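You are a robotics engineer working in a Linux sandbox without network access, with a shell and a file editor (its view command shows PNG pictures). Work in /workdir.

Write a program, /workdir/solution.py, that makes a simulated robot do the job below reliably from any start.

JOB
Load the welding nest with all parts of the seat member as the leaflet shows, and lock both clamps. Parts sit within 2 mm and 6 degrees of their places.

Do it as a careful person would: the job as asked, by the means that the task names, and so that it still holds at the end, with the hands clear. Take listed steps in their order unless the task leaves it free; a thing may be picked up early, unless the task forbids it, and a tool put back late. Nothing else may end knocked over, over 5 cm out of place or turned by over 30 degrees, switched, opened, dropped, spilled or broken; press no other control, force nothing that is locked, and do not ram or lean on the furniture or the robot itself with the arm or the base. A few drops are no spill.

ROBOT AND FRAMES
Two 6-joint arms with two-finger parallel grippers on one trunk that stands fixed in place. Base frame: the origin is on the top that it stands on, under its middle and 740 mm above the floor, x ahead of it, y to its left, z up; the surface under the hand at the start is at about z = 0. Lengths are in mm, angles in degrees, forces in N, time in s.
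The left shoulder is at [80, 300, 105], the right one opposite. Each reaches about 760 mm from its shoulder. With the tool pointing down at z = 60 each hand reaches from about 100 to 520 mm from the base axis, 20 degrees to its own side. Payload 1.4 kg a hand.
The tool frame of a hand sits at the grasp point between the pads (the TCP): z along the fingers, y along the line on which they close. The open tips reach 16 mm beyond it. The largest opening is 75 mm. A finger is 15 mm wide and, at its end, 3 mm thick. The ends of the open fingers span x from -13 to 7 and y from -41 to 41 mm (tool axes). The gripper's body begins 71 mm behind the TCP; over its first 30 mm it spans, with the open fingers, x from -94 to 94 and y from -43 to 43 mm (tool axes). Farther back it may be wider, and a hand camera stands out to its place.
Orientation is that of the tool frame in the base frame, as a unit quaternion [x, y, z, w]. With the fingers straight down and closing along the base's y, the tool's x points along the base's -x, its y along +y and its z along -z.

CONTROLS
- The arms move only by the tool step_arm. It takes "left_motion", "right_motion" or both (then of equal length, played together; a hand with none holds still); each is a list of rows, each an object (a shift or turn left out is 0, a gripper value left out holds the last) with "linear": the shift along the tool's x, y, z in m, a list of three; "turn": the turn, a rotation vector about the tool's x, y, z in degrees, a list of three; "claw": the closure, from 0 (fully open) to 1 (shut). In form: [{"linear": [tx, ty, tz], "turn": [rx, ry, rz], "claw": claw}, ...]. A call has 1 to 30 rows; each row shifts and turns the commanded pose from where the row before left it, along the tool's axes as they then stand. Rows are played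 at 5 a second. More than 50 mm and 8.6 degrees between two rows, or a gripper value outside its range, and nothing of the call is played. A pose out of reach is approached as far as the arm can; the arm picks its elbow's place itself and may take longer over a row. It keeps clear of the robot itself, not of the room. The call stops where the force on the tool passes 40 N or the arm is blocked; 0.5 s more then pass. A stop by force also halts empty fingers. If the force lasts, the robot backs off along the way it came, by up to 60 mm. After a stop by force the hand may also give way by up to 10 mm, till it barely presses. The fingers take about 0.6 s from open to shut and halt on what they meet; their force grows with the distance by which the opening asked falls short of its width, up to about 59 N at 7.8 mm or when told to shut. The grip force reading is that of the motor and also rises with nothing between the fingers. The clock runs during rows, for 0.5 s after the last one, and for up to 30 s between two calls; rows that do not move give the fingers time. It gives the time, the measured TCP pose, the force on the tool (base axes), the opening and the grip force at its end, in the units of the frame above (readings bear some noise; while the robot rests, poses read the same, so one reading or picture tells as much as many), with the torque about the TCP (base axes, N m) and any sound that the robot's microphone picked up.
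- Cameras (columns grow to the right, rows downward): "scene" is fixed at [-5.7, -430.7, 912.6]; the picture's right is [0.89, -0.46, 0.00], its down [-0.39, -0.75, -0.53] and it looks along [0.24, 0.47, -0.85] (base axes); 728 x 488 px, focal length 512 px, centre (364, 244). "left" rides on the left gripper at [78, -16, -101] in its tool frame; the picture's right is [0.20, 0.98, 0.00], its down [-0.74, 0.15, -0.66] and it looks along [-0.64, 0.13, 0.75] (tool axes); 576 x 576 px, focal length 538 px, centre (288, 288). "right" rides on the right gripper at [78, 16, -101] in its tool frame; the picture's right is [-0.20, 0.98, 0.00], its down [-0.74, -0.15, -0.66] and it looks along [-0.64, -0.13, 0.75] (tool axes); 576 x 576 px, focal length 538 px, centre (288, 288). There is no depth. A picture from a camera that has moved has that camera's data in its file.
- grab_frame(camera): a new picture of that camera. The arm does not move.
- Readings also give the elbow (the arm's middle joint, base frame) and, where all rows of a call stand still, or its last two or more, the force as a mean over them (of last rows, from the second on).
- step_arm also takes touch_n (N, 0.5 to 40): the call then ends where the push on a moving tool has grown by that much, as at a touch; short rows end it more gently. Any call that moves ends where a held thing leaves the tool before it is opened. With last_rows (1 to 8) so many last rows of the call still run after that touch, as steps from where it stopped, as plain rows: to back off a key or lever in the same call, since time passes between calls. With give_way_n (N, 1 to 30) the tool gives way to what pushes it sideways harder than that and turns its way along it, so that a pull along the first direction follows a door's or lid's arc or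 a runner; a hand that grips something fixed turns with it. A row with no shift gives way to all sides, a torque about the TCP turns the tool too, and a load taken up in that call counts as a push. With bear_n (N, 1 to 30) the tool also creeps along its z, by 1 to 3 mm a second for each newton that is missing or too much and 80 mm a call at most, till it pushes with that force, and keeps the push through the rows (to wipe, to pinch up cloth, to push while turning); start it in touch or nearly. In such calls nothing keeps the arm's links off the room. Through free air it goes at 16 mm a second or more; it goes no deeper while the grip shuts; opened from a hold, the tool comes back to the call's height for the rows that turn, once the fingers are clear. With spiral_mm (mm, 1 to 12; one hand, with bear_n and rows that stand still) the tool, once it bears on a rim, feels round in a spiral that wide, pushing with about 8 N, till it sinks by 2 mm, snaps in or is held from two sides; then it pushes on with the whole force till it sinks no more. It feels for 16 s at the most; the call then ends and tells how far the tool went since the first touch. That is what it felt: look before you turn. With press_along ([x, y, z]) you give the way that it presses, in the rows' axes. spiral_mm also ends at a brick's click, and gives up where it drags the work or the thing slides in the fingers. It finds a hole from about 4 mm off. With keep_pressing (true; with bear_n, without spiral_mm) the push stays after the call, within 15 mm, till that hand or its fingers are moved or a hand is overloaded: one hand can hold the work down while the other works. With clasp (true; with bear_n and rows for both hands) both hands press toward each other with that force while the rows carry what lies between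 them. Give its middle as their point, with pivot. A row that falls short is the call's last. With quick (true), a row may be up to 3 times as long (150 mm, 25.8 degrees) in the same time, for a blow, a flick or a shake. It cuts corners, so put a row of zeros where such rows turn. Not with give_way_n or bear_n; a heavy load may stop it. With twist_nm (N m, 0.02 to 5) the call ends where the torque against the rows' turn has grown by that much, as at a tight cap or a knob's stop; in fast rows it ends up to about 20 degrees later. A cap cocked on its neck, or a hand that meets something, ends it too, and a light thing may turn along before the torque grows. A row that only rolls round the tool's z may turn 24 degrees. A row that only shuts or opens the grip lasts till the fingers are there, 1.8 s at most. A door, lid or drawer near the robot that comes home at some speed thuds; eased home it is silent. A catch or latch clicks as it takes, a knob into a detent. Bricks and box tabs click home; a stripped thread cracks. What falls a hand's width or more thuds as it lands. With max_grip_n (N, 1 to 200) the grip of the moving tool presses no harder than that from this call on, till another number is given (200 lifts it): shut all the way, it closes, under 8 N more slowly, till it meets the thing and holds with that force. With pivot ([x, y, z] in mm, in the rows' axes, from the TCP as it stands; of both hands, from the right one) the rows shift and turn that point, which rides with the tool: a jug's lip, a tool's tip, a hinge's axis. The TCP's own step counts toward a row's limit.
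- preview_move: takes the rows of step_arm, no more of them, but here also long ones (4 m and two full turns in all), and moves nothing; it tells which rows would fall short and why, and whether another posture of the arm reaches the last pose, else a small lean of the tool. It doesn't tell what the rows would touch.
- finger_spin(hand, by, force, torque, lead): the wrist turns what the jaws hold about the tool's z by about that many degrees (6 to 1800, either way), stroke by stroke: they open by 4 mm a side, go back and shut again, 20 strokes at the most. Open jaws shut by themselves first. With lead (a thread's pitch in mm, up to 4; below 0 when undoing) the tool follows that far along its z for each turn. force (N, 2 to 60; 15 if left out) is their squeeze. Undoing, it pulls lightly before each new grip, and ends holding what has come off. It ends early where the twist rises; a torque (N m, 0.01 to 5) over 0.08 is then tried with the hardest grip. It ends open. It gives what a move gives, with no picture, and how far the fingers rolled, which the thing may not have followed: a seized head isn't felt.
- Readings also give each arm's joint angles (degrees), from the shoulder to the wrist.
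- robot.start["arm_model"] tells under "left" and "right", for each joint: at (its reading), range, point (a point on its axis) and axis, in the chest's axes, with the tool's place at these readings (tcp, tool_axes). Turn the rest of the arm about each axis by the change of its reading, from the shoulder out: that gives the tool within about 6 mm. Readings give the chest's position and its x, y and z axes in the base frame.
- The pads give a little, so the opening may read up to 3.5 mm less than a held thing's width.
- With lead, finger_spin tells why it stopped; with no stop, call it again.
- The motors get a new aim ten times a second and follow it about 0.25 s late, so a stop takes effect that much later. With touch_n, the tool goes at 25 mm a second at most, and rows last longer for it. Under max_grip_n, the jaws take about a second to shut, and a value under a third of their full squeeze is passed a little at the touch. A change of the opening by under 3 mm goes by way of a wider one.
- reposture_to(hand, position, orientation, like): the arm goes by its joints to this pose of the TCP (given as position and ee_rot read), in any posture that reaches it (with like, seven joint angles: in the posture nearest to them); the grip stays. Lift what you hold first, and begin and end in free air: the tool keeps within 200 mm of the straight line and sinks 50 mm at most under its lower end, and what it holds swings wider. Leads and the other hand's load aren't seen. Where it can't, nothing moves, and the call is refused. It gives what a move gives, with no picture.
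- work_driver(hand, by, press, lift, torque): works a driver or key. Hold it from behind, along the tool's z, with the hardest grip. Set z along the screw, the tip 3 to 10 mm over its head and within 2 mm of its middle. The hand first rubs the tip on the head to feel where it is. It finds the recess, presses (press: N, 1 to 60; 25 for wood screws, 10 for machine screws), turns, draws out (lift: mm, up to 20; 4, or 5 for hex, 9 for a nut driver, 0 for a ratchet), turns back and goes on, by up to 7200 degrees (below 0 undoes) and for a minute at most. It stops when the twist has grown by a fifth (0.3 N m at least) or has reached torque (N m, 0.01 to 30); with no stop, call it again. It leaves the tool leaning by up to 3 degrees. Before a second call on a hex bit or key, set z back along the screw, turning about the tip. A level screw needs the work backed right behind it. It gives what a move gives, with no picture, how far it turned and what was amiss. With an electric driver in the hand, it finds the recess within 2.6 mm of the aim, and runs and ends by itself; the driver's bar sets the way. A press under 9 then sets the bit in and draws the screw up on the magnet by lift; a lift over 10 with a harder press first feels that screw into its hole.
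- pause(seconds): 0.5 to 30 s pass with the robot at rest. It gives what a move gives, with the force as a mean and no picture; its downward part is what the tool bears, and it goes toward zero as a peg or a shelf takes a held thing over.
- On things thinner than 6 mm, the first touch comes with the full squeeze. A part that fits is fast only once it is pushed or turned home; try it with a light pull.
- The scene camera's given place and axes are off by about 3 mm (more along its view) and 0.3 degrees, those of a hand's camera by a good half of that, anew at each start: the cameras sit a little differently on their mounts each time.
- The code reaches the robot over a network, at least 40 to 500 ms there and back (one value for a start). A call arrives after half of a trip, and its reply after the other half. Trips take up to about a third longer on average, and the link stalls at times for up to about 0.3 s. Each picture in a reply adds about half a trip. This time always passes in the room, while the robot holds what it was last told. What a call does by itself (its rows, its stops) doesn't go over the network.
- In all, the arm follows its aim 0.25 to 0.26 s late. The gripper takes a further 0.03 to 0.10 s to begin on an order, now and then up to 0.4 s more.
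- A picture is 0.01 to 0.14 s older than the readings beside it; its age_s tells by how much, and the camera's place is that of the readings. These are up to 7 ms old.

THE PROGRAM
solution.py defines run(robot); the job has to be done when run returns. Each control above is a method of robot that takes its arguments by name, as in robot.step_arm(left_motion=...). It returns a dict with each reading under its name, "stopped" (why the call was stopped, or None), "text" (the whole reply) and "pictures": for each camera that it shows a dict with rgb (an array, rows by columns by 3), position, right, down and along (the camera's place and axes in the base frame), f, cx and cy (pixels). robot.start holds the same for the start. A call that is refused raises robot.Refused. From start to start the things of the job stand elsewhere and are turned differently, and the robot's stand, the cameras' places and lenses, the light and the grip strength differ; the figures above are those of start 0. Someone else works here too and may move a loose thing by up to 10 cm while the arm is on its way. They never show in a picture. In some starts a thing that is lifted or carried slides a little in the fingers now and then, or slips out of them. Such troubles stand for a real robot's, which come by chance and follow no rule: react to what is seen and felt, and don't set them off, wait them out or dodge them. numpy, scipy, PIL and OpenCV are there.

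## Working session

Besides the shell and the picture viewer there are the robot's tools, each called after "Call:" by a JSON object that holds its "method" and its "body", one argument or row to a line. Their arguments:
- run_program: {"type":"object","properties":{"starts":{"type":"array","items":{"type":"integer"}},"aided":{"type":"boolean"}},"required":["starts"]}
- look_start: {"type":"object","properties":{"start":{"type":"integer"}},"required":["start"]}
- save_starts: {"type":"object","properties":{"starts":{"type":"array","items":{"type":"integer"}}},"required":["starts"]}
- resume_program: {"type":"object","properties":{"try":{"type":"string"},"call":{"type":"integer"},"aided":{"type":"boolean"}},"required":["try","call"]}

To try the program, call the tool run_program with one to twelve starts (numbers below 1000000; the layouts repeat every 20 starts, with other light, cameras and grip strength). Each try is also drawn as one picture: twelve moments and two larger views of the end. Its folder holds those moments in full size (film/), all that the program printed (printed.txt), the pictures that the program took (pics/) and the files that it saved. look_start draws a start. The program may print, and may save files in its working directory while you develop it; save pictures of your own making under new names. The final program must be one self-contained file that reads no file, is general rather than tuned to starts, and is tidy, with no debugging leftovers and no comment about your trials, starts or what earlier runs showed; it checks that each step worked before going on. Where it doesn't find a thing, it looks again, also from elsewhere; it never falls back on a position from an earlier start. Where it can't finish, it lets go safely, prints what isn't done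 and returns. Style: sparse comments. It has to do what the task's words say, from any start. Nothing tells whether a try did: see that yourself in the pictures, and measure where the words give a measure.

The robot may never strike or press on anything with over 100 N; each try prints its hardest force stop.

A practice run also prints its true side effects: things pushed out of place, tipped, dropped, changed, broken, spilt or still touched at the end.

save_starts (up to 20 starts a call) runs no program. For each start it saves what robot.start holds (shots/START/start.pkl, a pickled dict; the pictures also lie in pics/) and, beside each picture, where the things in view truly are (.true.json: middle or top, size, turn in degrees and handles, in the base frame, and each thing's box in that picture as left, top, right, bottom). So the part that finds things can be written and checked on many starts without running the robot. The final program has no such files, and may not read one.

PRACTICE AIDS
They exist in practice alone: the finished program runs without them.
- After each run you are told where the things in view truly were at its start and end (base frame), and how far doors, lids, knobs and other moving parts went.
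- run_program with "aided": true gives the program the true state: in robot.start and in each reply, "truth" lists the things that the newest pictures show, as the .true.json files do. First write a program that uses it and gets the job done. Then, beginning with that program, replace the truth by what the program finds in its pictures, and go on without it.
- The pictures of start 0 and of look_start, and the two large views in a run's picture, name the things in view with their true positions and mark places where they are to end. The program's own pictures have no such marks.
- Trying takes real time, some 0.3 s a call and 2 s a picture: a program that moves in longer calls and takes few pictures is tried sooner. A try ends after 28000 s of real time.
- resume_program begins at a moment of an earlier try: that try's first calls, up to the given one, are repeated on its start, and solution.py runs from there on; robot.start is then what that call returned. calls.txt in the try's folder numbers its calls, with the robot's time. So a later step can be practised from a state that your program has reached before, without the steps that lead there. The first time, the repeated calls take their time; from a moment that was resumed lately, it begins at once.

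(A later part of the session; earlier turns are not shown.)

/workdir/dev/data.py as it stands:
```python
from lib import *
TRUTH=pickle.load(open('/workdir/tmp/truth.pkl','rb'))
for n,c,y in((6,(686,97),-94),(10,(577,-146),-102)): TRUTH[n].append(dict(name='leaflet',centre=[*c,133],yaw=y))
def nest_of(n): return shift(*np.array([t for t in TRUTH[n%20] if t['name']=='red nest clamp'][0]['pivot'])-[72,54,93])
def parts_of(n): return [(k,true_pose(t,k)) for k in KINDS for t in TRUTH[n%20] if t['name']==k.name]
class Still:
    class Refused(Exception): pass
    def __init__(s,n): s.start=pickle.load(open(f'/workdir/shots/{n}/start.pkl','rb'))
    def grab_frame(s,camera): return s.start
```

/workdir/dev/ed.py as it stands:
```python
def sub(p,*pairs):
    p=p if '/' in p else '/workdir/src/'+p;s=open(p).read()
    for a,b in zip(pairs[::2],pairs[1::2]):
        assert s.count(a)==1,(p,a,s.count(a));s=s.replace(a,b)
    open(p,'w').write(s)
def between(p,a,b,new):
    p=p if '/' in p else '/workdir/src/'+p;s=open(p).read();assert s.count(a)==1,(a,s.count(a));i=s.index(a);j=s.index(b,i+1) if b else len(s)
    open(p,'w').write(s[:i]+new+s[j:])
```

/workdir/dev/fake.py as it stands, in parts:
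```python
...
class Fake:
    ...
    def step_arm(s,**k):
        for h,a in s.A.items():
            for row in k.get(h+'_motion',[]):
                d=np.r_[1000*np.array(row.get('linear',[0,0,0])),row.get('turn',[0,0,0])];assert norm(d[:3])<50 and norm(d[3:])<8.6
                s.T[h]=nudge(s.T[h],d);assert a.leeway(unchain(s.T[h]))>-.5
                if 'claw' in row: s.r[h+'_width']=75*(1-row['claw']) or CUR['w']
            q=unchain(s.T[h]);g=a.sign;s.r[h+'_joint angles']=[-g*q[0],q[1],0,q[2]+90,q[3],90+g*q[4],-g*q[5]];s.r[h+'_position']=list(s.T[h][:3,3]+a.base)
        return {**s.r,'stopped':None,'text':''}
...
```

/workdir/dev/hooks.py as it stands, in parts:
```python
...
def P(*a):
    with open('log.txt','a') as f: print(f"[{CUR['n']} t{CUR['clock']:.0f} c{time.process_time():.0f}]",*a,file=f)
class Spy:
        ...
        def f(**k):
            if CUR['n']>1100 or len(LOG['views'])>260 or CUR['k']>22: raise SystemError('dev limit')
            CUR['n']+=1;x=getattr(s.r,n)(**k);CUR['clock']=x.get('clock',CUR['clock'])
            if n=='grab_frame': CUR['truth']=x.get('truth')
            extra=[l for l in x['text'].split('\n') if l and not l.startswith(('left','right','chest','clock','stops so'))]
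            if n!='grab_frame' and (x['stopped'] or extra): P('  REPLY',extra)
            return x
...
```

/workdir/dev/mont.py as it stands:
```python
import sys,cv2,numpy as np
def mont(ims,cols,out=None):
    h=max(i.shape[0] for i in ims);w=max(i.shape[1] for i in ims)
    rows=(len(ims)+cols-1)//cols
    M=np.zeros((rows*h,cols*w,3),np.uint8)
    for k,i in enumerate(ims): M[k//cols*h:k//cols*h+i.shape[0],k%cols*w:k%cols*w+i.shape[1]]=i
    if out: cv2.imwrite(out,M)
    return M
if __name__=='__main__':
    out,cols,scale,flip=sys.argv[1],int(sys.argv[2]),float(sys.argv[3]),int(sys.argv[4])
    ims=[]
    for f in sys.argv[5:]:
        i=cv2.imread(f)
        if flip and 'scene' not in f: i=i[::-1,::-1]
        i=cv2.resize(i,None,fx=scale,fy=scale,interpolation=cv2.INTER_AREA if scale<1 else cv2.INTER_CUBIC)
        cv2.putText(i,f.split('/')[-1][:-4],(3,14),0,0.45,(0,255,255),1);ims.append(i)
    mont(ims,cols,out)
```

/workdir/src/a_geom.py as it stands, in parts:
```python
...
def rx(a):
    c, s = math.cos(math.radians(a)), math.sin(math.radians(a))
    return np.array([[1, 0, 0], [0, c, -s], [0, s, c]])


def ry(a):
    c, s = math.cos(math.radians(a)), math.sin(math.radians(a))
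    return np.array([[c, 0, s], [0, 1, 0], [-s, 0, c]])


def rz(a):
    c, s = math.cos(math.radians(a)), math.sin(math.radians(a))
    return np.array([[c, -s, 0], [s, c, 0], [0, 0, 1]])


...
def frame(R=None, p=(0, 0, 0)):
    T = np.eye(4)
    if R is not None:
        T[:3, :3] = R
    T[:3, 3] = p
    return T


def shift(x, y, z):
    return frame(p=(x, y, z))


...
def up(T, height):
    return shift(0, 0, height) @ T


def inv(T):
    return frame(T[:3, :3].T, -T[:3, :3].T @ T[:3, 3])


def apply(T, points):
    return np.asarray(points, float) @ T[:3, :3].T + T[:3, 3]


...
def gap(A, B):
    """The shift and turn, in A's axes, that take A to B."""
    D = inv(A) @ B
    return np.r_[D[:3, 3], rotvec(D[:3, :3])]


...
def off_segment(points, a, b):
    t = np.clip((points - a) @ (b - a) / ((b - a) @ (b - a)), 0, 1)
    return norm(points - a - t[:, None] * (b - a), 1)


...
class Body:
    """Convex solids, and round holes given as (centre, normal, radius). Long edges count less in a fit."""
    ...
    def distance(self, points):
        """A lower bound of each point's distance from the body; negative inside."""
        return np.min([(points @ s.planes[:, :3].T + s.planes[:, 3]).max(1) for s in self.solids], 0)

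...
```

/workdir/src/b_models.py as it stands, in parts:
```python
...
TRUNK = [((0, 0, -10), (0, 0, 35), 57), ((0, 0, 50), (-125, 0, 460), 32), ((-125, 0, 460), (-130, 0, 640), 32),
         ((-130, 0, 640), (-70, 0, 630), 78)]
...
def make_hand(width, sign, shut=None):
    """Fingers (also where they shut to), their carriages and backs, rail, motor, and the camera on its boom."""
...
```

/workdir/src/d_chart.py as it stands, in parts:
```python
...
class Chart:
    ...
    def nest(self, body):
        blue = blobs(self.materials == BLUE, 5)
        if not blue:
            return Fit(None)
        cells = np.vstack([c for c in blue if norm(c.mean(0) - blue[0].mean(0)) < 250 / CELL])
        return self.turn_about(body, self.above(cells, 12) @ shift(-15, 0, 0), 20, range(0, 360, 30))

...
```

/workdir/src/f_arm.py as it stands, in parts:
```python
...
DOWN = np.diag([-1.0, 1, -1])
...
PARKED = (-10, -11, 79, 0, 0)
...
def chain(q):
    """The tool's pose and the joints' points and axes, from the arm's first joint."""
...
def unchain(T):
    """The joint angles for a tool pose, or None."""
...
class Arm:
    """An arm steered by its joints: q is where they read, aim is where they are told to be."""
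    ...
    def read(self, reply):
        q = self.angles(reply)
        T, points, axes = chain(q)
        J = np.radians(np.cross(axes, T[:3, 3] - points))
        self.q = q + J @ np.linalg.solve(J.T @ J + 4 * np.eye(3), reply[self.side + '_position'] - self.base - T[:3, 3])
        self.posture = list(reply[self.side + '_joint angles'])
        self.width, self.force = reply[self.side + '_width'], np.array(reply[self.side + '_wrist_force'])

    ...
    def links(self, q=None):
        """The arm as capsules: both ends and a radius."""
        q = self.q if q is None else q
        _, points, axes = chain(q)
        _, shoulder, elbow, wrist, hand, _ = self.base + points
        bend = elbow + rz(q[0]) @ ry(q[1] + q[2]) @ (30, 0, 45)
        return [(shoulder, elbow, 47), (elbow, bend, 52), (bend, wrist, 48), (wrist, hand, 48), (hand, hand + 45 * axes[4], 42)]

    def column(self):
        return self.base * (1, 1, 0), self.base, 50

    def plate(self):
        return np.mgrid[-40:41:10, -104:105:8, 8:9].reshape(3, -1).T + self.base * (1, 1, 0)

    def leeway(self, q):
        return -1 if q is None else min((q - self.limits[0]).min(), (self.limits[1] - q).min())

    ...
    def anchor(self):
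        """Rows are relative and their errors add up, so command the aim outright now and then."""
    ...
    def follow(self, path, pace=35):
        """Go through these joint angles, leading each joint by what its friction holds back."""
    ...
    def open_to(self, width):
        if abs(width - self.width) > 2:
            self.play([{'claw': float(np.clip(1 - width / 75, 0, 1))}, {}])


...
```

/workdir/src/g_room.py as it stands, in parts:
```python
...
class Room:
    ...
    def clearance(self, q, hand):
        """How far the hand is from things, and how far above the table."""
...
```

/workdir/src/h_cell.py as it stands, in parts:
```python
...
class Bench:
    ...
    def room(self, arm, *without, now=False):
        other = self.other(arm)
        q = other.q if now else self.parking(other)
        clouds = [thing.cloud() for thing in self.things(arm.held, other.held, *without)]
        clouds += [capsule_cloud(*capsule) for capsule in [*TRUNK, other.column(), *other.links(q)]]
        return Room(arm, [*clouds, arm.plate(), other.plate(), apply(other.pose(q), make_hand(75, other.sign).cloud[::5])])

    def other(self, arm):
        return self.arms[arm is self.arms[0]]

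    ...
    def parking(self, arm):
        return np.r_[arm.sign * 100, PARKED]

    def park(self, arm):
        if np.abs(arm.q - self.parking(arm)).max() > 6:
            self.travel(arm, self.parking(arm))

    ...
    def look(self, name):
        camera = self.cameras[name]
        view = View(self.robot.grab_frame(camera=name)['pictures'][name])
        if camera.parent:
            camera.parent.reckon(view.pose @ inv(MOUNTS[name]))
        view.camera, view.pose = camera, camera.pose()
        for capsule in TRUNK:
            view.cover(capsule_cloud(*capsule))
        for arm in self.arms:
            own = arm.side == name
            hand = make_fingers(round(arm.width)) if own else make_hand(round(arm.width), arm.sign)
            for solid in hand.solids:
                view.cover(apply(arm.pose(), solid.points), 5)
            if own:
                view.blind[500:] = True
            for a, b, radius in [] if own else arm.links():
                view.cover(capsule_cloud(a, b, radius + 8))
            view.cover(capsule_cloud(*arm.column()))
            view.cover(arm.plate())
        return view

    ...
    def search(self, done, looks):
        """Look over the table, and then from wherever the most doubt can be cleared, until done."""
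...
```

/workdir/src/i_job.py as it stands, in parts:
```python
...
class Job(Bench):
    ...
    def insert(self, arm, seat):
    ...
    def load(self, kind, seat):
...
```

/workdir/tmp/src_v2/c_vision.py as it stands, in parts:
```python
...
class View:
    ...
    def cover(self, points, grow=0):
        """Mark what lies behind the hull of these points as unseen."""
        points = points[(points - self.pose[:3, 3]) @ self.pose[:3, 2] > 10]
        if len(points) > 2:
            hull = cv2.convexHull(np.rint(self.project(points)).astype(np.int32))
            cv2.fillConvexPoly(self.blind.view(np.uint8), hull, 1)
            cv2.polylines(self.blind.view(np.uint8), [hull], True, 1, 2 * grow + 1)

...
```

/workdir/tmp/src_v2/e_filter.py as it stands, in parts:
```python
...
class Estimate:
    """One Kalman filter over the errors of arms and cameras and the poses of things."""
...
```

View /workdir/tmp/m.png

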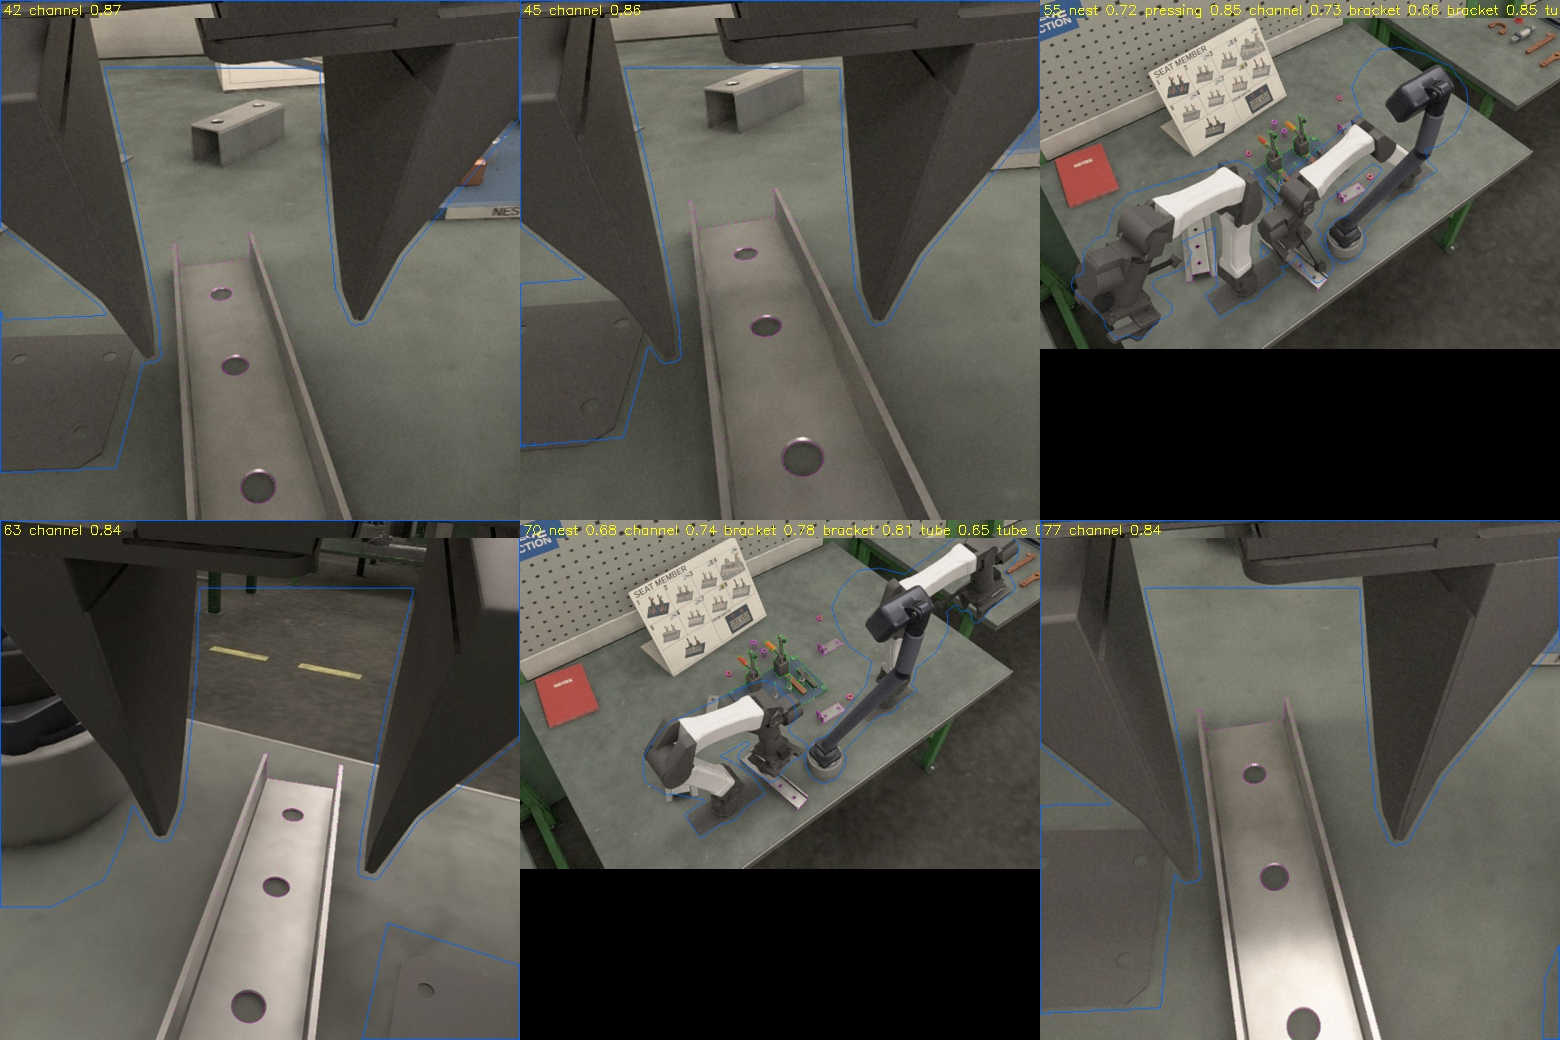

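```bash
cd /workdir; cat dev/build.py dev/x_kick.py dev/plan2.py dev/lib.py; cat > dev/x_prev.py <<'E'
def EXPERIMENT(robot):
    est=Estimate();arm=Arm(robot,'right',est)
    class J: pass
    j=CUR['job']=J();j.arms=[];j.estimate=est;j.nest=J();j.nest.base=None
    r=robot.preview_move(right_motion=[{'linear':[0,0,0.005]}]*8)
    P(r)
    r=robot.step_arm(right_motion=[{'linear':[0,0,0.005]}]*4)
    P({k:v for k,v in r.items() if k not in('pictures','truth')})
    r=robot.preview_move(right_motion=[{'linear':[0,0,-0.05]}])
    P(r)
E
python3 dev/build.py dev/x_prev.py
```

```text
import glob,sys
s='\n\n'.join(open(f).read() for f in sorted(glob.glob('/workdir/src/*.py')))
a=sys.argv[1:]
if 'final' not in a:
    s="import os\nos.environ['OPENBLAS_NUM_THREADS']='1'\n"+s+f"\nAIDED_SURVEY={'aided' in a}\nEXPERIMENT=None\n"+open('/workdir/dev/hooks.py').read()
    for x in a:
        if x.endswith('.py'): s+='\n'+open(x).read()
compile(s,'solution.py','exec');open('/workdir/solution.py','w').write(s);print(len(s.split('\n')),'lines')

def EXPERIMENT(robot):
    s=Job(robot)
    for arm in s.arms:
      for anch in(0,1):
        if anch:
            q0=arm.q;arm.adrift=True;arm.anchor();P('anchor',arm.adrift,arm.q-q0,arm.aim-arm.q)
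            r=robot.preview_move(**{arm.side+'_motion':[{'linear':[0,0,.001]}]});P({k:v for k,v in r.items() if k!='pictures'},arm.base+chain(arm.aim)[0][:3,3])
        for q3 in(-10,-40,-50,-58):
            q=np.array([25*arm.sign,-q3-8,q3,70,10,0],float);arm.follow([q]);ends=[]
            for sg in(1,-1,1,-1):
                arm.follow([q-sg*np.array([5,5,-5,5,5,5])]);arm.follow([q]);ends.append(arm.aim-arm.q)
            e=np.array(ends);P(arm.side,anch,q3,'centre',e.mean(0),'half',(e[0]+e[2]-e[1]-e[3])/4,'J3',e[:,2])
        arm.follow([np.r_[0,PARKED]])
from data import *
_g=Grasp.__init__
def gi(s,k,*a): _g(s,k,*a);s.desc=a
Grasp.__init__=gi
def job(n):
    s=Job(Still(n));s.nest.put(nest_of(n),np.zeros(6))
    for t in TRUTH[n]:
        if t['name']=='leaflet': s.leaflet.put(frame(rz(t['yaw']),(*t['centre'][:2],0)),np.zeros(6))
    for k,T in parts_of(n):
        s.parts.append(Part(s.estimate,k));s.parts[-1].put(T,np.zeros(6))
    return s
if __name__=='__main__':
  for n in eval(sys.argv[1]):
    s=job(n)
    for kind in KINDS:
        for p in [p for p in s.parts if p.kind is kind]:
            t=time.time();e,a,g,turn=s.plan(p,p.pose(),{},0)
            if e>8:
                d=''
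                if a:
                    T=p.pose()@turn@g.pose;room=s.room(a,p);w=s.table_effort(room,T,g)[1]
                    H=make_hand(g.width,a.sign).joined(kind.hull,inv(T)@p.pose())
                    d=f"{a.side} {g.desc} w{w} q {a.joints(T).round()} open {[round(room.clearance(a.joints_near(back(T,x)),make_hand(w,a.sign))[0]) for x in (0,20,40,60)]} shut {[round(room.clearance(a.joints_near(back(T,x)),H)[0]) for x in (0,20,40,60,80)]}"
                print(n,kind.name.split()[-1],(p.pose()-s.nest.pose())[:2,3].round(),f'e{e:.0f} {time.time()-t:.0f}s',d)
        s.parts=[p for p in s.parts if p.kind is not kind]
import os
os.environ['OPENBLAS_NUM_THREADS']='1'
import glob,pickle,sys,json,time
for _f in sorted(glob.glob('/workdir/src/*.py')): exec(compile(open(_f).read(),_f,'exec'))
np.set_printoptions(precision=2,suppress=True,linewidth=190)
from mont import mont
def draw(view,items,scale=1,others=(),gamma=0.7,spacing=3,flip=True):
    im=(255*(view.rgb/255)**gamma).astype(np.uint8)[...,::-1].copy()
    e=view.blind^ndimage.binary_erosion(view.blind); im[e]=(255,100,0)
    im=cv2.resize(im,None,fx=scale,fy=scale,interpolation=cv2.INTER_CUBIC)
    cols=[(0,255,0),(0,0,255),(255,0,255),(0,255,255),(255,255,0)]
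    for k,(b,T) in enumerate(items):
        o=Outline(view,b,T,list(others)+[x for x in items if x[1] is not T],spacing)
        for u,v in (view.project(apply(T,o.points))+0.5)*scale:
            if 0<=u<im.shape[1] and 0<=v<im.shape[0]: im[int(v),int(u)]=cols[k%5]
    return im[::-1,::-1].copy() if flip and view.width==view.height else im
def load_view(run,v,pose=None):
    f=v['file']
    p=json.load(open(f[:-3]+'json'));p['rgb']=cv2.imread(f)[...,::-1]
    w=View(p,v['pose'] if pose is None else pose);w.blind=np.unpackbits(v['blind']).reshape(w.blind.shape).astype(bool);return w
def log_of(run):
    L=pickle.load(open(f'/workdir/runs/{run}/log.pkl','rb'));fs=sorted(glob.glob(f'/workdir/runs/{run}/pics/*.png'),key=lambda f:int(f.split('/')[-1].split('_')[0]))
    for v,f in zip(L['views'][::-1],fs[::-1]): v['file']=f;assert v['name'] in f
    return L
KIND={k.name.split()[-1]:k for k in KINDS}
def true_pose(t,kind):
    R=rz(t['yaw']);return frame(R,(np.array(t['centre'])-R@(kind.body.low+kind.body.high)/2)*(1,1,0))
1980 lines
```

Call:
{"method": "resume_program", "body": {
  "try": "021_start11",
  "call": 45
}}

```text
start 11: the program ran to its end; ended at 109 s after 3 calls; force stops 0; side effects: none; picture: runs/022_start11/film.png
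truly, at the start (base frame, mm): narrow channel middle [44.0, 149.0, 9.0], turned 10.0 degrees; short stiffener middle [342.0, 160.0, 16.0], turned 143.0 degrees; flanged pressing middle [246.0, 337.0, 18.0], turned -24.0 degrees; crush tube middle [439.0, -106.0, 16.0], turned -146.0 degrees; seat bracket middle [123.0, -132.0, 15.0], turned 88.0 degrees; crush tube middle [493.0, -100.0, 16.0], turned -47.0 degrees; seat bracket middle [341.0, -316.0, 15.0], turned 89.0 degrees; yellow weld nut middle [469.0, -374.0, 5.0], turned 41.0 degrees; yellow weld nut middle [443.0, 37.0, 5.0], turned -74.0 degrees; yellow weld nut middle [132.0, -218.0, 5.0], turned 74.0 degrees; orange nest clamp middle [367.0, -104.0, 106.0], turned to 98.0 degrees (shut -3.0, open 98.0); red nest clamp middle [367.0, 4.0, 106.0], turned to 98.0 degrees (shut -3.0, open 98.0); notebook middle [680.0, 500.0, 7.0], turned -98.0 degrees; leaflet middle [665.0, -8.0, 133.0], turned -82.0 degrees
truly, at the end (base frame, mm): narrow channel middle [44.0, 149.0, 9.0], turned 10.0 degrees; short stiffener middle [342.0, 160.0, 16.0], turned 143.0 degrees; flanged pressing middle [246.0, 337.0, 18.0], turned -24.0 degrees; crush tube middle [439.0, -106.0, 16.0], turned -146.0 degrees; seat bracket middle [123.0, -132.0, 15.0], turned 88.0 degrees; crush tube middle [493.0, -100.0, 16.0], turned -47.0 degrees; seat bracket middle [341.0, -316.0, 15.0], turned 89.0 degrees; yellow weld nut middle [469.0, -374.0, 5.0], turned 41.0 degrees; yellow weld nut middle [443.0, 37.0, 5.0], turned -74.0 degrees; yellow weld nut middle [132.0, -218.0, 5.0], turned 74.0 degrees; red nest clamp middle [367.0, 4.0, 106.0], turned to 98.0 degrees (shut -3.0, open 98.0); orange nest clamp middle [367.0, -104.0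, 106.0], turned to 98.0 degrees (shut -3.0, open 98.0)
truly, parts that move: orange nest clamp turns from -3 (shut) to 98 (open) degrees: 98 at the start, 98 to 98 on the way, 98 at the end; red nest clamp turns from -3 (shut) to 98 (open) degrees: 98 at the start, 98 to 98 on the way, 98 at the end
```

```bash
cd /workdir; cut -c1-2600 runs/022_start11/log.txt
```

```text
[1 t0 c1] {'stopped': None, 'text': "right hand would fall short: row 1, 2, 3, 4, 5, 6, 7, 8 (row 1: the arm would meet the robot's body; short by 5.0 mm and 0.0 degrees; no clear posture reaches the last pose from here)", 'right hand would fall short': "row 1, 2, 3, 4, 5, 6, 7, 8 (row 1: the arm would meet the robot's body; short by 5.0 mm and 0.0 degrees; no clear posture reaches the last pose from here)", 'pictures': {}}
[2 t109 c1] {'stopped': None, 'text': "clock: 109.0\nleft_position: [14.0, 566.1, 291.5]\nleft_ee_rot: [0.74, -0.604, -0.223, -0.193]\nleft_wrist_force: [1.0, -2.1, -1.3]\nleft_ft_torque: [-0.07, -0.01, 0.04]\nleft_width: 75.0\nleft_grip_force: 0.0\nleft_joint angles: [-100.2, -11.2, 0.0, 78.2, 78.7, 89.9, 1.5]\nleft_elbow: [66.0, 269.1, 363.9]\nright_position: [25.3, 160.5, 57.4]\nright_ee_rot: [-0.069, 0.989, 0.051, 0.122]\nright_wrist_force: [-1.4, 3.5, 0.7]\nright_ft_torque: [-0.06, -0.03, -0.02]\nright_width: 56.0\nright_grip_force: 0.1\nright_joint angles: [94.1, 39.3, 0.0, 66.0, 68.6, 104.1, 85.3]\nright_elbow: [47.1, -112.9, 309.1]\nright hand out of reach, approached as far as the arm can: row 1 (row 1: the arm would meet the robot's body; short by 5.0 mm and 0.0 degrees)\nright joints allow a turn about the tool's z of: [30.0, -30.0]\nchest position: [-0.0, -0.0, 104.9]\nchest axes: [[1.0, 0.0, 0.0], [0.0, 1.0, 0.0], [0.0, 0.0, 1.0]]", 'clock': 109.0, 'left_position':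 [14.0, 566.1, 291.5], 'left_ee_rot': [0.74, -0.604, -0.223, -0.193], 'left_wrist_force': [1.0, -2.1, -1.3], 'left_ft_torque': [-0.07, -0.01, 0.04], 'left_width': 75.0, 'left_grip_force': 0.0, 'left_joint angles': [-100.2, -11.2, 0.0, 78.2, 78.7, 89.9, 1.5], 'left_elbow': [66.0, 269.1, 363.9], 'right_position': [25.3, 160.5, 57.4], 'right_ee_rot': [-0.069, 0.989, 0.051, 0.122], 'right_wrist_force': [-1.4, 3.5, 0.7], 'right_ft_torque': [-0.06, -0.03, -0.02], 'right_width': 56.0, 'right_grip_force': 0.1, 'right_joint angles': [94.1, 39.3, 0.0, 66.0, 68.6, 104.1, 85.3], 'right_elbow': [47.1, -112.9, 309.1], 'right hand out of reach, approached as far as the arm can': "row 1 (row 1: the arm would meet the robot's body; short by 5.0 mm and 0.0 degrees)", "right joints allow a turn about the tool's z of": [30.0, -30.0], 'chest position': [-0.0, -0.0, 104.9], 'chest axes': [[1.0, 0.0, 0.0], [0.0, 1.0, 0.0], [0.0, 0.0, 1.0]]}
[3 t109 c1]   REPLY ['every row is in reach']
[3 t109 c1] {'stopped': None, 'text': 'every row is in reach', 'every row is in reach': '', 'pictures': {}}
```

```bash
cd /workdir; cat > dev/x_prev.py <<'E'
def EXPERIMENT(robot):
    robot=robot.r
    s=Job(robot);out=[];rng=np.random.default_rng(1)
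    for arm in s.arms: s.park(arm)
    for arm in s.arms:
        arm.follow([np.r_[-50*arm.sign,PARKED]]);arm.anchor();n=0
        while n<500:
            if n==350: arm.open_to(30)
            p=(rng.uniform(-20,230),rng.uniform(-480,480),16)
            T=frame(rz(rng.uniform(0,360))@rx(rng.normal()*8)@ry(rng.uniform(-40,40))@DOWN,p)
            qs=[unchain(shift(*-arm.base)@up(T,h)) for h in np.linspace(140,0,21)]
            if min(arm.leeway(q) for q in qs)<1 or np.abs(np.diff(qs,axis=0)).max()>15: continue
            if min(s.room(arm).clearance(qs[-1],make_hand(75,arm.sign))[:1])>59.9 and rng.random()<.8: continue
            path=[*np.linspace(arm.aim,qs[0],10)[:-1],*qs];rows=[]
            for a,b in zip(path,path[1:]):
                w=gap(chain(a)[0],chain(b)[0]);rows.append({'linear':(w[:3]/1000).tolist(),'turn':w[3:].tolist()})
            try: r=robot.preview_move(**{arm.side+'_motion':rows})['text']
            except robot.Refused as e: r='refused '+str(e)
            out.append((arm.side,arm.width,np.array(path),r));n+=1
        s.park(arm)
    pickle.dump(out,open('prev.pkl','wb'))
E
python3 dev/build.py dev/x_prev.py
```

```text
1991 lines
```

Call:
{"method": "run_program", "body": {
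  "starts": [11],
  "aided": true
}}

```text
start 11: the program ran to its end; ended at 325 s after 1014 calls; force stops 0; side effects: none; picture: runs/023_start11/film.png
truly, at the start (base frame, mm): narrow channel middle [44.0, 149.0, 9.0], turned 10.0 degrees; short stiffener middle [342.0, 160.0, 16.0], turned 143.0 degrees; flanged pressing middle [246.0, 337.0, 18.0], turned -24.0 degrees; crush tube middle [439.0, -106.0, 16.0], turned -146.0 degrees; seat bracket middle [123.0, -132.0, 15.0], turned 88.0 degrees; crush tube middle [493.0, -100.0, 16.0], turned -47.0 degrees; seat bracket middle [341.0, -316.0, 15.0], turned 89.0 degrees; yellow weld nut middle [469.0, -374.0, 5.0], turned 41.0 degrees; yellow weld nut middle [443.0, 37.0, 5.0], turned -74.0 degrees; yellow weld nut middle [132.0, -218.0, 5.0], turned 74.0 degrees; orange nest clamp middle [367.0, -104.0, 106.0], turned to 98.0 degrees (shut -3.0, open 98.0); red nest clamp middle [367.0, 4.0, 106.0], turned to 98.0 degrees (shut -3.0, open 98.0); notebook middle [680.0, 500.0, 7.0], turned -98.0 degrees; leaflet middle [665.0, -8.0, 133.0], turned -82.0 degrees
truly, at the end (base frame, mm): narrow channel middle [44.0, 149.0, 9.0], turned 10.0 degrees; short stiffener middle [342.0, 160.0, 16.0], turned 143.0 degrees; flanged pressing middle [246.0, 337.0, 18.0], turned -24.0 degrees; crush tube middle [439.0, -106.0, 16.0], turned -146.0 degrees; seat bracket middle [123.0, -132.0, 15.0], turned 88.0 degrees; crush tube middle [493.0, -100.0, 16.0], turned -47.0 degrees; seat bracket middle [341.0, -316.0, 15.0], turned 89.0 degrees; yellow weld nut middle [469.0, -374.0, 5.0], turned 41.0 degrees; yellow weld nut middle [443.0, 37.0, 5.0], turned -74.0 degrees; yellow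 weld nut middle [132.0, -218.0, 5.0], turned 74.0 degrees
truly, parts that move: orange nest clamp turns from -3 (shut) to 98 (open) degrees: 98 at the start, 98 to 98 on the way, 98 at the end; red nest clamp turns from -3 (shut) to 98 (open) degrees: 98 at the start, 98 to 98 on the way, 98 at the end
```

```bash
cd /workdir; cat > dev/guard0.py <<'E'
from data import *
import re,collections
D=pickle.load(open('runs/023_start11/prev.pkl','rb'))
C=collections.Counter(re.sub(r'[-\d., ]+',' ',r)[:200] for *_,r in D)
for k,v in C.most_common(25): print(v,k)
for d in D[:12]: print(d[3][:300])
E
python3 dev/guard0.py; cat dev/data.py
```

```text
492 every row is in reach
123 left hand would fall short: row (row : the arm would meet the robot's body; short by mm and degrees; no clear posture reaches the last pose from here; it does with the tool turned by [ ] degrees about
123 right hand would fall short: row (row : the arm would meet the robot's body; short by mm and degrees; no clear posture reaches the last pose from here; it does with the tool turned by [ ] degrees abou
117 left hand would fall short: row (row : the arm would meet the robot's body; short by mm and degrees; no clear posture reaches the last pose from here)
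109 right hand would fall short: row (row : the arm would meet the robot's body; short by mm and degrees; no clear posture reaches the last pose from here)
12 right hand would fall short: row (row : the arm would meet the robot's body; short by mm and degrees; another posture of the arm reaches the last pose)
9 left hand would fall short: row (row : the arm would meet the other arm; short by mm and degrees; no clear posture reaches the last pose from here)
8 right hand would fall short: row (row : the arm would meet the other arm; short by mm and degrees; no clear posture reaches the last pose from here)
4 left hand would fall short: row (row : the arm would meet the robot's body; short by mm and degrees; another posture of the arm reaches the last pose)
2 left hand would fall short: row (row : the arm would meet the other arm; short by mm and degrees; no clear posture reaches the last pose from here; it does with the tool turned by [ ] degrees about th
1 left hand would fall short: row (row : the arm would meet the other arm; short by mm and degrees; another posture of the arm reaches the last pose)
left hand would fall short: row 19, 20, 21, 22, 23, 24, 25, 26, 27, 28, 29 (row 19: the arm would meet the robot's body; short by 6.0 mm and 0.0 degrees; no clear posture reaches the last pose from here; it does with the tool turned by [-14.0, -2.0, -5.0] degrees about the base axes)
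left hand would fall short: row 8, 9, 10, 11, 12, 13, 14, 15, 16, 17, 18, 19, 20, 21, 22, 23, 24, 25, 26, 27, 28, 29 (row 8: the arm would meet the other arm; short by 42.0 mm and 14.0 degrees; no clear posture reaches the last pose from here)
left hand would fall short: row 9, 10, 11, 12, 13, 14, 15, 16, 17, 18, 19, 20, 21, 22, 23, 24, 25, 26, 27, 28, 29 (row 9: the arm would meet the robot's body; short by 5.0 mm and 1.0 degrees; no clear posture reaches the last pose from here)
left hand would fall short: row 24, 25, 26, 27, 28, 29 (row 24: the arm would meet the robot's body; short by 7.0 mm and 0.0 degrees; another posture of the arm reaches the last pose)
left hand would fall short: row 16, 17, 18, 19, 20, 21, 22, 23, 24, 25, 26, 27, 28, 29 (row 16: the arm would meet the robot's body; short by 8.0 mm and 0.0 degrees; no clear posture reaches the last pose from here)
every row is in reach
every row is in reach
left hand would fall short: row 22, 23, 24, 25, 26, 27, 28, 29 (row 22: the arm would meet the robot's body; short by 7.0 mm and 0.0 degrees; no clear posture reaches the last pose from here; it does with the tool turned by [1.0, 14.0, -6.0] degrees about the base axes)
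left hand would fall short: row 28, 29 (row 28: the arm would meet the robot's body; short by 9.0 mm and 0.0 degrees; no clear posture reaches the last pose from here; it does with the tool turned by [13.0, 4.0, -5.0] degrees about the base axes)
every row is in reach
every row is in reach
left hand would fall short: row 14, 15, 16, 17, 18, 19, 20, 21, 22, 23, 24, 25, 26, 27, 28, 29 (row 14: the arm would meet the robot's body; short by 10.0 mm and 0.0 degrees; no clear posture reaches the last pose from here; it does with the tool turned by [-28.0, -4.0, -10.0] degrees about the base
from lib import *
TRUTH=pickle.load(open('/workdir/tmp/truth.pkl','rb'))
for n,c,y in((6,(686,97),-94),(10,(577,-146),-102)): TRUTH[n].append(dict(name='leaflet',centre=[*c,133],yaw=y))
def nest_of(n): return shift(*np.array([t for t in TRUTH[n%20] if t['name']=='red nest clamp'][0]['pivot'])-[72,54,93])
def parts_of(n): return [(k,true_pose(t,k)) for k in KINDS for t in TRUTH[n%20] if t['name']==k.name]
class Still:
    class Refused(Exception): pass
    def __init__(s,n): s.start=pickle.load(open(f'/workdir/shots/{n}/start.pkl','rb'))
    def grab_frame(s,camera): return s.start
```

```bash
cd /workdir; cat > dev/guard1.py <<'E'
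from data import *
import re,collections
D=pickle.load(open('runs/023_start11/prev.pkl','rb'))
s=Job(Still(11));A={a.side:a for a in s.arms}
S=[]
for side,w,path,r in D:
    m=re.search(r'\(row (\d+): the arm would meet the (\w+)',r)
    if not m: S+=[(side,w,path[k],0) for k in(29,19)]
    elif int(m[1])>=10: k=int(m[1]);S+=[(side,w,path[k-1],0),(side,w,path[k],1 if m[2]=='robot' else 2)]
pickle.dump(S,open('tmp/guard.pkl','wb'))
def pairs(side,w,q):
    a=A[side];o=s.other(a);T=shift(*a.base)@chain(q)[0];H=make_hand(round(w),a.sign);L=a.links(q)
    obs={'foot':TRUNK[0],'mast':TRUNK[1],'own col':a.column(),'oth col':o.column(),'own up':L[0],'oth up':o.links(s.parking(o))[0]}
    out={}
    pcs={'fing':H.solids[:6]+H.solids[8:10],'rail':H.solids[6:8]+H.solids[10:11],'motor':H.solids[11:12],'cam':H.solids[12:]}
    for n,(p0,p1,r) in obs.items():
        ax=np.linspace(p0,p1,60).astype(float);loc=apply(inv(T),ax)
        for pn,ss in pcs.items():
            c=CL.setdefault((pn,round(w),side),None)
            if c is None: c=CL[pn,round(w),side]=Body(ss).cloud
            out[pn,n]=off_segment(apply(T,c),np.array(p0,float),np.array(p1,float)).min()-r
        if n not in('own up',):
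            for k in(2,3,4): out[f'L{k}',n]=off_segment(ax,*L[k][:2]).min()-L[k][2]-r
    for n,p in(('own plate',a.plate()),('oth plate',o.plate())): out['hand',n]=H.distance(apply(inv(T),p)).min()
    return out
CL={}
F=[pairs(*x[:3]) for x in S];keys=list(F[0]);X=np.array([[f[k] for k in keys] for f in F]);y=np.array([x[3] for x in S])
print(len(y),(y>0).sum())
lo=X[y==0].min(0);ex=(X[y>0]-lo);who=ex.argmin(1)
for i,k in enumerate(keys): print(k,f'min clear {lo[i]:.0f}',(who==i).sum(),np.percentile(ex[who==i,i],(10,50,90,100)).round() if (who==i).any() else '')
E
python3 dev/guard1.py
```

```text
1742 379
('fing', 'foot') min clear -15 33 [ 1.  8. 17. 20.]
('rail', 'foot') min clear -16 16 [-2.  5. 14. 25.]
('motor', 'foot') min clear 4 1 [3. 3. 3. 3.]
('cam', 'foot') min clear -24 10 [ 3. 14. 19. 21.]
('L2', 'foot') min clear 74 1 [-7. -7. -7. -7.]
('L3', 'foot') min clear 10 0 
('L4', 'foot') min clear 1 0 
('fing', 'mast') min clear -17 7 [ 5. 14. 16. 17.]
('rail', 'mast') min clear -17 50 [ 6. 10. 16. 23.]
('motor', 'mast') min clear -20 3 [ 0. 10. 12. 12.]
('cam', 'mast') min clear -23 16 [ 4. 11. 19. 21.]
('L2', 'mast') min clear -29 3 [-0.  3. 14. 16.]
('L3', 'mast') min clear -21 1 [3. 3. 3. 3.]
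('L4', 'mast') min clear -15 7 [ 7. 14. 18. 19.]
('fing', 'own col') min clear 2 2 [-3. -2. -1. -1.]
('rail', 'own col') min clear -0 9 [-3.  4. 18. 27.]
('motor', 'own col') min clear 20 3 [ 9. 16. 17. 18.]
('cam', 'own col') min clear -9 57 [ 3. 12. 19. 20.]
('L2', 'own col') min clear 47 0 
('L3', 'own col') min clear 14 0 
('L4', 'own col') min clear 20 0 
('fing', 'oth col') min clear 17 2 [ 3. 13. 24. 27.]
('rail', 'oth col') min clear 3 0 
('motor', 'oth col') min clear 30 0 
('cam', 'oth col') min clear 7 0 
('L2', 'oth col') min clear 123 2 [-4. -3. -2. -2.]
('L3', 'oth col') min clear 72 0 
('L4', 'oth col') min clear 49 0 
('fing', 'own up') min clear -7 8 [-1.  2. 15. 18.]
('rail', 'own up') min clear -9 39 [-0.  4. 21. 33.]
('motor', 'own up') min clear 5 4 [13. 17. 26. 29.]
('cam', 'own up') min clear -26 58 [-0.  7. 14. 20.]
('fing', 'oth up') min clear 33 1 [1. 1. 1. 1.]
('rail', 'oth up') min clear 9 2 [ 9. 10. 11. 12.]
('motor', 'oth up') min clear 33 1 [10. 10. 10. 10.]
('cam', 'oth up') min clear 7 0 
('L2', 'oth up') min clear 66 1 [11. 11. 11. 11.]
('L3', 'oth up') min clear 49 0 
('L4', 'oth up') min clear 23 2 [14. 15. 16. 16.]
('hand', 'own plate') min clear 7 36 [ 7. 14. 22. 33.]
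('hand', 'oth plate') min clear 10 4 [ 6.  9. 12. 13.]
```

```bash
cd /workdir; cat >> dev/guard1.py <<'E'
L=pickle.load(open('runs/021_start11/log.pkl','rb'))
for m in L['moves']:
    if m['n'] in (46,66,81,97,103,121,150):
        f=pairs(m['side'],56,m['q']);print('@',m['n'],m['side'],m['q'].round(),[(k,round(v)) for k,v in sorted(f.items(),key=lambda x:x[1])[:5]])
E
python3 dev/guard1.py | grep @
```

```text
@ 46 right [ 94.  39. -24.  69. -14.  85.] [(('L4', 'oth up'), 22), (('hand', 'oth plate'), 36), (('rail', 'oth col'), 37), (('L2', 'mast'), 38), (('rail', 'oth up'), 46)]
@ 66 left [-85. -28.  45.  74. -17.  85.] [(('rail', 'own up'), 23), (('fing', 'own up'), 29), (('rail', 'own col'), 38), (('fing', 'own col'), 45), (('hand', 'own plate'), 46)]
@ 81 right [ 84.  46. -34.  77.  10.  75.] [(('L4', 'oth up'), 19), (('rail', 'oth col'), 33), (('hand', 'oth plate'), 38), (('L2', 'oth up'), 39), (('L3', 'oth up'), 39)]
@ 97 right [82. 26.  8. 35. 17. 74.] [(('hand', 'oth plate'), 37), (('rail', 'foot'), 38), (('fing', 'foot'), 46), (('cam', 'mast'), 48), (('rail', 'mast'), 56)]
@ 103 right [82. 26.  8. 35. 17. 74.] [(('hand', 'oth plate'), 36), (('rail', 'foot'), 37), (('fing', 'foot'), 45), (('cam', 'mast'), 47), (('rail', 'mast'), 55)]
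@ 121 left [-117.  -17.   42.   72.    5.   52.] [(('L4', 'mast'), 25), (('rail', 'own up'), 30), (('fing', 'own up'), 37), (('rail', 'own col'), 46), (('rail', 'mast'), 50)]
@ 150 right [ 93.  20.  15.  29. -12.  85.] [(('rail', 'foot'), 23), (('fing', 'foot'), 29), (('L2', 'mast'), 30), (('L3', 'mast'), 31), (('motor', 'mast'), 36)]
```

```bash
cd /workdir; ls runs/021_start11/pics | grep scene | head -12; python3 -c "
import cv2,glob,numpy as np
fs=[f for f in sorted(glob.glob('runs/021_start11/pics/*scene.png'))]
ims=[cv2.resize(cv2.imread(f)[130:460,150:600],None,fx=1.7,fy=1.7,interpolation=cv2.INTER_CUBIC) for f in fs[5:7]]
cv2.imwrite('tmp/m.png',(255*(np.hstack(ims)/255)**.65).astype('uint8'))"
```

```text
000_scene.json
000_scene.png
003_scene.json
003_scene.png
010_scene.json
010_scene.png
022_scene.json
022_scene.png
034_scene.json
034_scene.png
070_scene.json
070_scene.png
```

View /workdir/tmp/m.png

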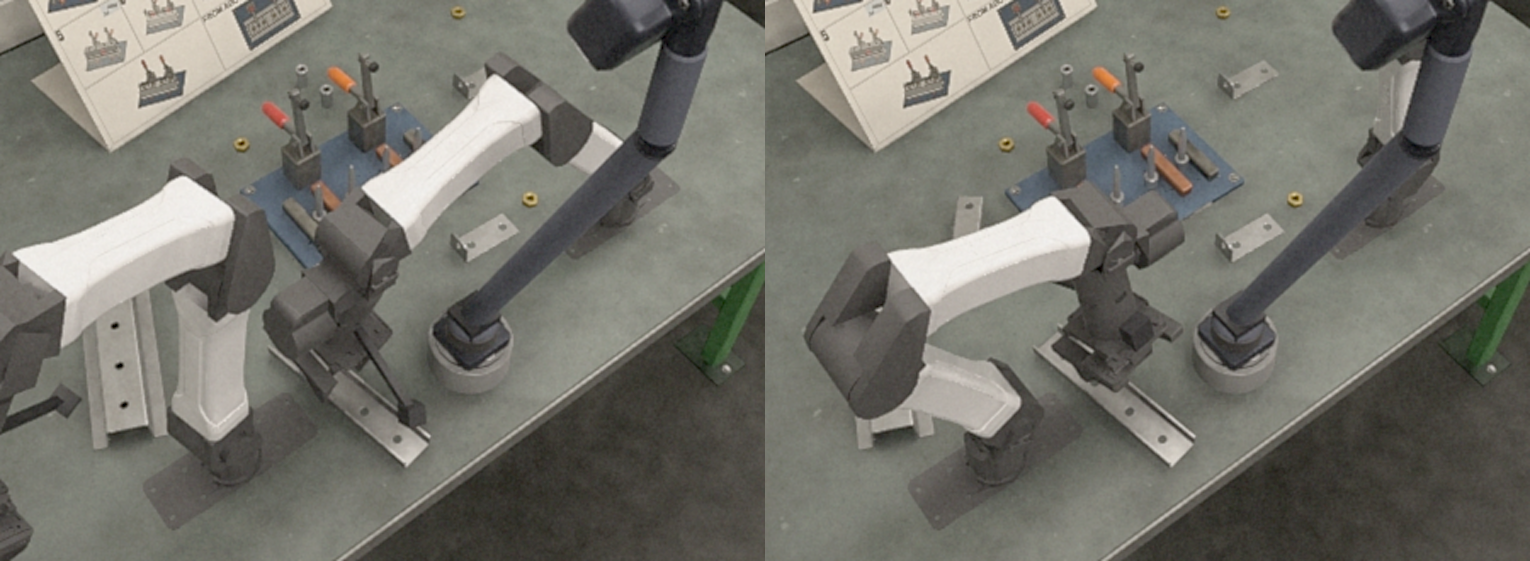

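```bash
cd /workdir; cat > dev/guard2.py <<'E'
from data import *
from scipy.optimize import minimize
S=pickle.load(open('tmp/guard.pkl','rb'))
s=Job(Still(11));A={a.side:a for a in s.arms}
print([a.base for a in s.arms])
L=pickle.load(open('runs/021_start11/log.pkl','rb'))
for m in L['moves']:
    if m['n'] in (46,66,81,97,103,121,150): S.append((m['side'],56,m['q'],1))
# the lowest hand points seen clear near the bases, mirrored to the left side
H={}
pts=[];blk=[]
for side,w,q,y in S:
    a=A[side];T=shift(*a.base)@chain(q)[0];h=make_hand(round(w),a.sign)
    p=apply(T,h.cloud);p[:,1]=np.abs(p[:,1]);(blk if y else pts).append(p)
p=np.vstack(pts)
print('    ',*[f'{y:4d}' for y in range(0,440,15)])
for x in range(-45,200,15):
    print(f'{x:4d}',*[f"{p[(abs(p[:,0]-x)<7.5)&(abs(p[:,1]-y)<7.5),2].min(initial=999):4.0f}" for y in range(0,440,15)])
tree=cKDTree(p)
out=[]
for b in blk:
    d=tree.query(b)[0];out.append((d.max(),b[d.argmax()]))
print([(round(d),x.round()) for d,x in out[-7:]])
E
python3 dev/guard2.py
```

```text
[array([ 60., 300., 105.]), array([  60., -300.,  105.])]
        0   15   30   45   60   75   90  105  120  135  150  165  180  195  210  225  240  255  270  285  300  315  330  345  360  375  390  405  420  435
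 -45  229  135   79   41   14    6    2    8   12   21   27   42   53   38   38   46   56   47   58   54   72   71   46   49   62   57   67   54   36    1
 -30  193   78   64   40    8    0   -3    7    3    4   20   15   16    9   21   48   45   50   47   55   67   75   81   72   51   51   61   21   11   -5
 -15  116  100   68   10    9    5    7   -1    3    1    1   12    4   22   23   64   52   53   73   97  112   80   90  102   62   58   36    6   -1   -5
   0  122  102   65   50   44    5   -0   -6   -6   -2   -1   -2    2   13    6   17   64   66   90   98  109  115  103  100   60   45   18   -6    9   -4
  15   90   51   42   43   30    2    2   -9   -6   -7   -3   -4    3   19   15   52   64   66   72  107  127  110  101  104   59   32    5   -6    4   -0
  30   52   42   40   10    4    0   -1   -1   -2   -2   -2    2    4   41   50   62   66   71  119  135  138  138  127  107   69   65   47   43   13    8
  45   42   25   16    3   -2   -9   -1    1   -1   -4   -6   -0    5   51   52   58   57  114  130  147  162  149  145  127   99   71   53   51   19    3
  60    6   -2   -1   -1    1  -10  -10   -5   -2   -5   -6    6   10   51   52   57   60  114  132  149  161  162  143  133   83   60   57   49    8    2
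  75   -7   -5   -1   -0   -5  -10   -8   -6    0   -2   -1    2    0   38   52   63   72  107  133  149  154  155  143  108   85   61   62   31    8   -0
  90   -5   -1   -7  -11  -10   -8   -7   -8   -2   -3   -5  -11   -6   36   50   60   70   95  127  148  134  134  134   75   68   64   46   14    7   -4
 105   -2   -4   -9   -5   -7  -13   -8   -8   -4   -8  -10   -8   -3   21   30   10   12   31   45  112  129  127   41   44   51   30   41   19   -4   -6
 120   -1   -4   -7  -10   -7  -14  -10   -5   -7   -9   -5   -8   -6    3    4    1   13   21   26   35   54   57   12   -0   -5   25   19   -0   -2   -2
 135   -8  -11  -18   -6   -6   -1  -11   -7   -2   -6   -4   -6   -3    3    1    7   15   29   22   11   16   24    5   -4   -4    6   -1   -2   -1   -1
 150   -2   -5   -9  -10   -3   -3   -4   -6   -4   -2   -8   -4    4  -10   -5   -1   16   12    9   -1    3   11    7   -3   -2    4   -4   -1   -0   -0
 165   -2   -9   -9   -5   -9   -4   -6   -3   -2   -3   -2   -5   -5   -6   -1   -2    9   10   -7   -6   -2    1    1   -6   -1   -1   -0   -6   -5    1
 180   -9   -3    1  -12   -8  -10   -8   -3   -8   -9   -8   -7   -5   -7   -3   -3   -4   -5   -8   -4   -8   -7   -4   -2   -1   -2   -4   -7   -4   -4
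 195  -12  -14   -6  -10   -5   -9   -8   -3   -3  -10   -5   -6  -14  -14   -2   -0   -1   -1    0   -7   -6  -10  -10   -4   -1    0   -1   -3   -8   -2
[(9, array([-104.,  159.,  155.])), (8, array([ 57., 186., 290.])), (5, array([ 46., 191.,  52.])), (4, array([-33.,  85., 162.])), (5, array([ 43., 132.,  20.])), (10, array([-69., 141., 261.])), (8, array([-92.,  90., 132.]))]
```

```bash
cd /workdir; rm -rf tmp/src_v3; cp -r src tmp/src_v3; python3 - <<'E'
import sys;sys.path.insert(0,'/workdir/dev')
from ed import *
sub('f_arm','''    def plate(self):
        return np.mgrid[-40:41:10, -104:105:8, 8:9].reshape(3, -1).T + self.base * (1, 1, 0)
''','''    def plate(self, height):
        return np.mgrid[-40:41:10, -104:105:8, 8:height + 1:14].reshape(3, -1).T + self.base * (1, 1, 0)
''')
sub('h_cell','arm.plate(), other.plate(),','arm.plate(50), other.plate(50),','view.cover(arm.plate())','view.cover(arm.plate(8))')
E
cat > dev/guard3.py <<'E'
exec(open('dev/guard1.py').read().split('F=[pairs')[0].replace('plate()','plate(50)'))
R={k:s.room(a) for k,a in A.items()}
for a in s.arms: s.estimate.mean[:]=0
c=np.array([R[side].clearance(q,make_hand(round(w),A[side].sign))[0] for side,w,q,y in S]);y=np.array([x[3] for x in S])
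print('blocked',np.percentile(c[y>0],(0,10,25,50,75,90,95,99,100)).round(),'clear min',np.percentile(c[y==0],(0,1,5)).round())
for i in np.argsort(-c*(y>0))[:25]:
    f=pairs(*S[i][:3]);print(round(c[i]),S[i][0],round(S[i][1]),S[i][2].round(),y[i],[(k,round(v)) for k,v in sorted(f.items(),key=lambda x:x[1])[:3]])
E
python3 dev/guard3.py
```

```text
blocked [-26.  -7.  -2.   3.   8.  20.  26.  34.  39.] clear min [-25. -11.  -3.]Traceback (most recent call last):
  File "<stdin>", line 3, in <module>
  File "/workdir/dev/ed.py", line 2, in sub
    p=p if '/' in p else '/workdir/src/'+p;s=open(p).read()
                                             ~~~~^^^
FileNotFoundError: [Errno 2] No such file or directory: '/workdir/src/f_arm'
Traceback (most recent call last):
  File "/workdir/dev/guard3.py", line 7, in <module>
    f=pairs(*S[i][:3]);print(round(c[i]),S[i][0],round(S[i][1]),S[i][2].round(),y[i],[(k,round(v)) for k,v in sorted(f.items(),key=lambda x:x[1])[:3]])
  File "<string>", line 24, in pairs
TypeError: Arm.plate() takes 1 positional argument but 2 were given
```

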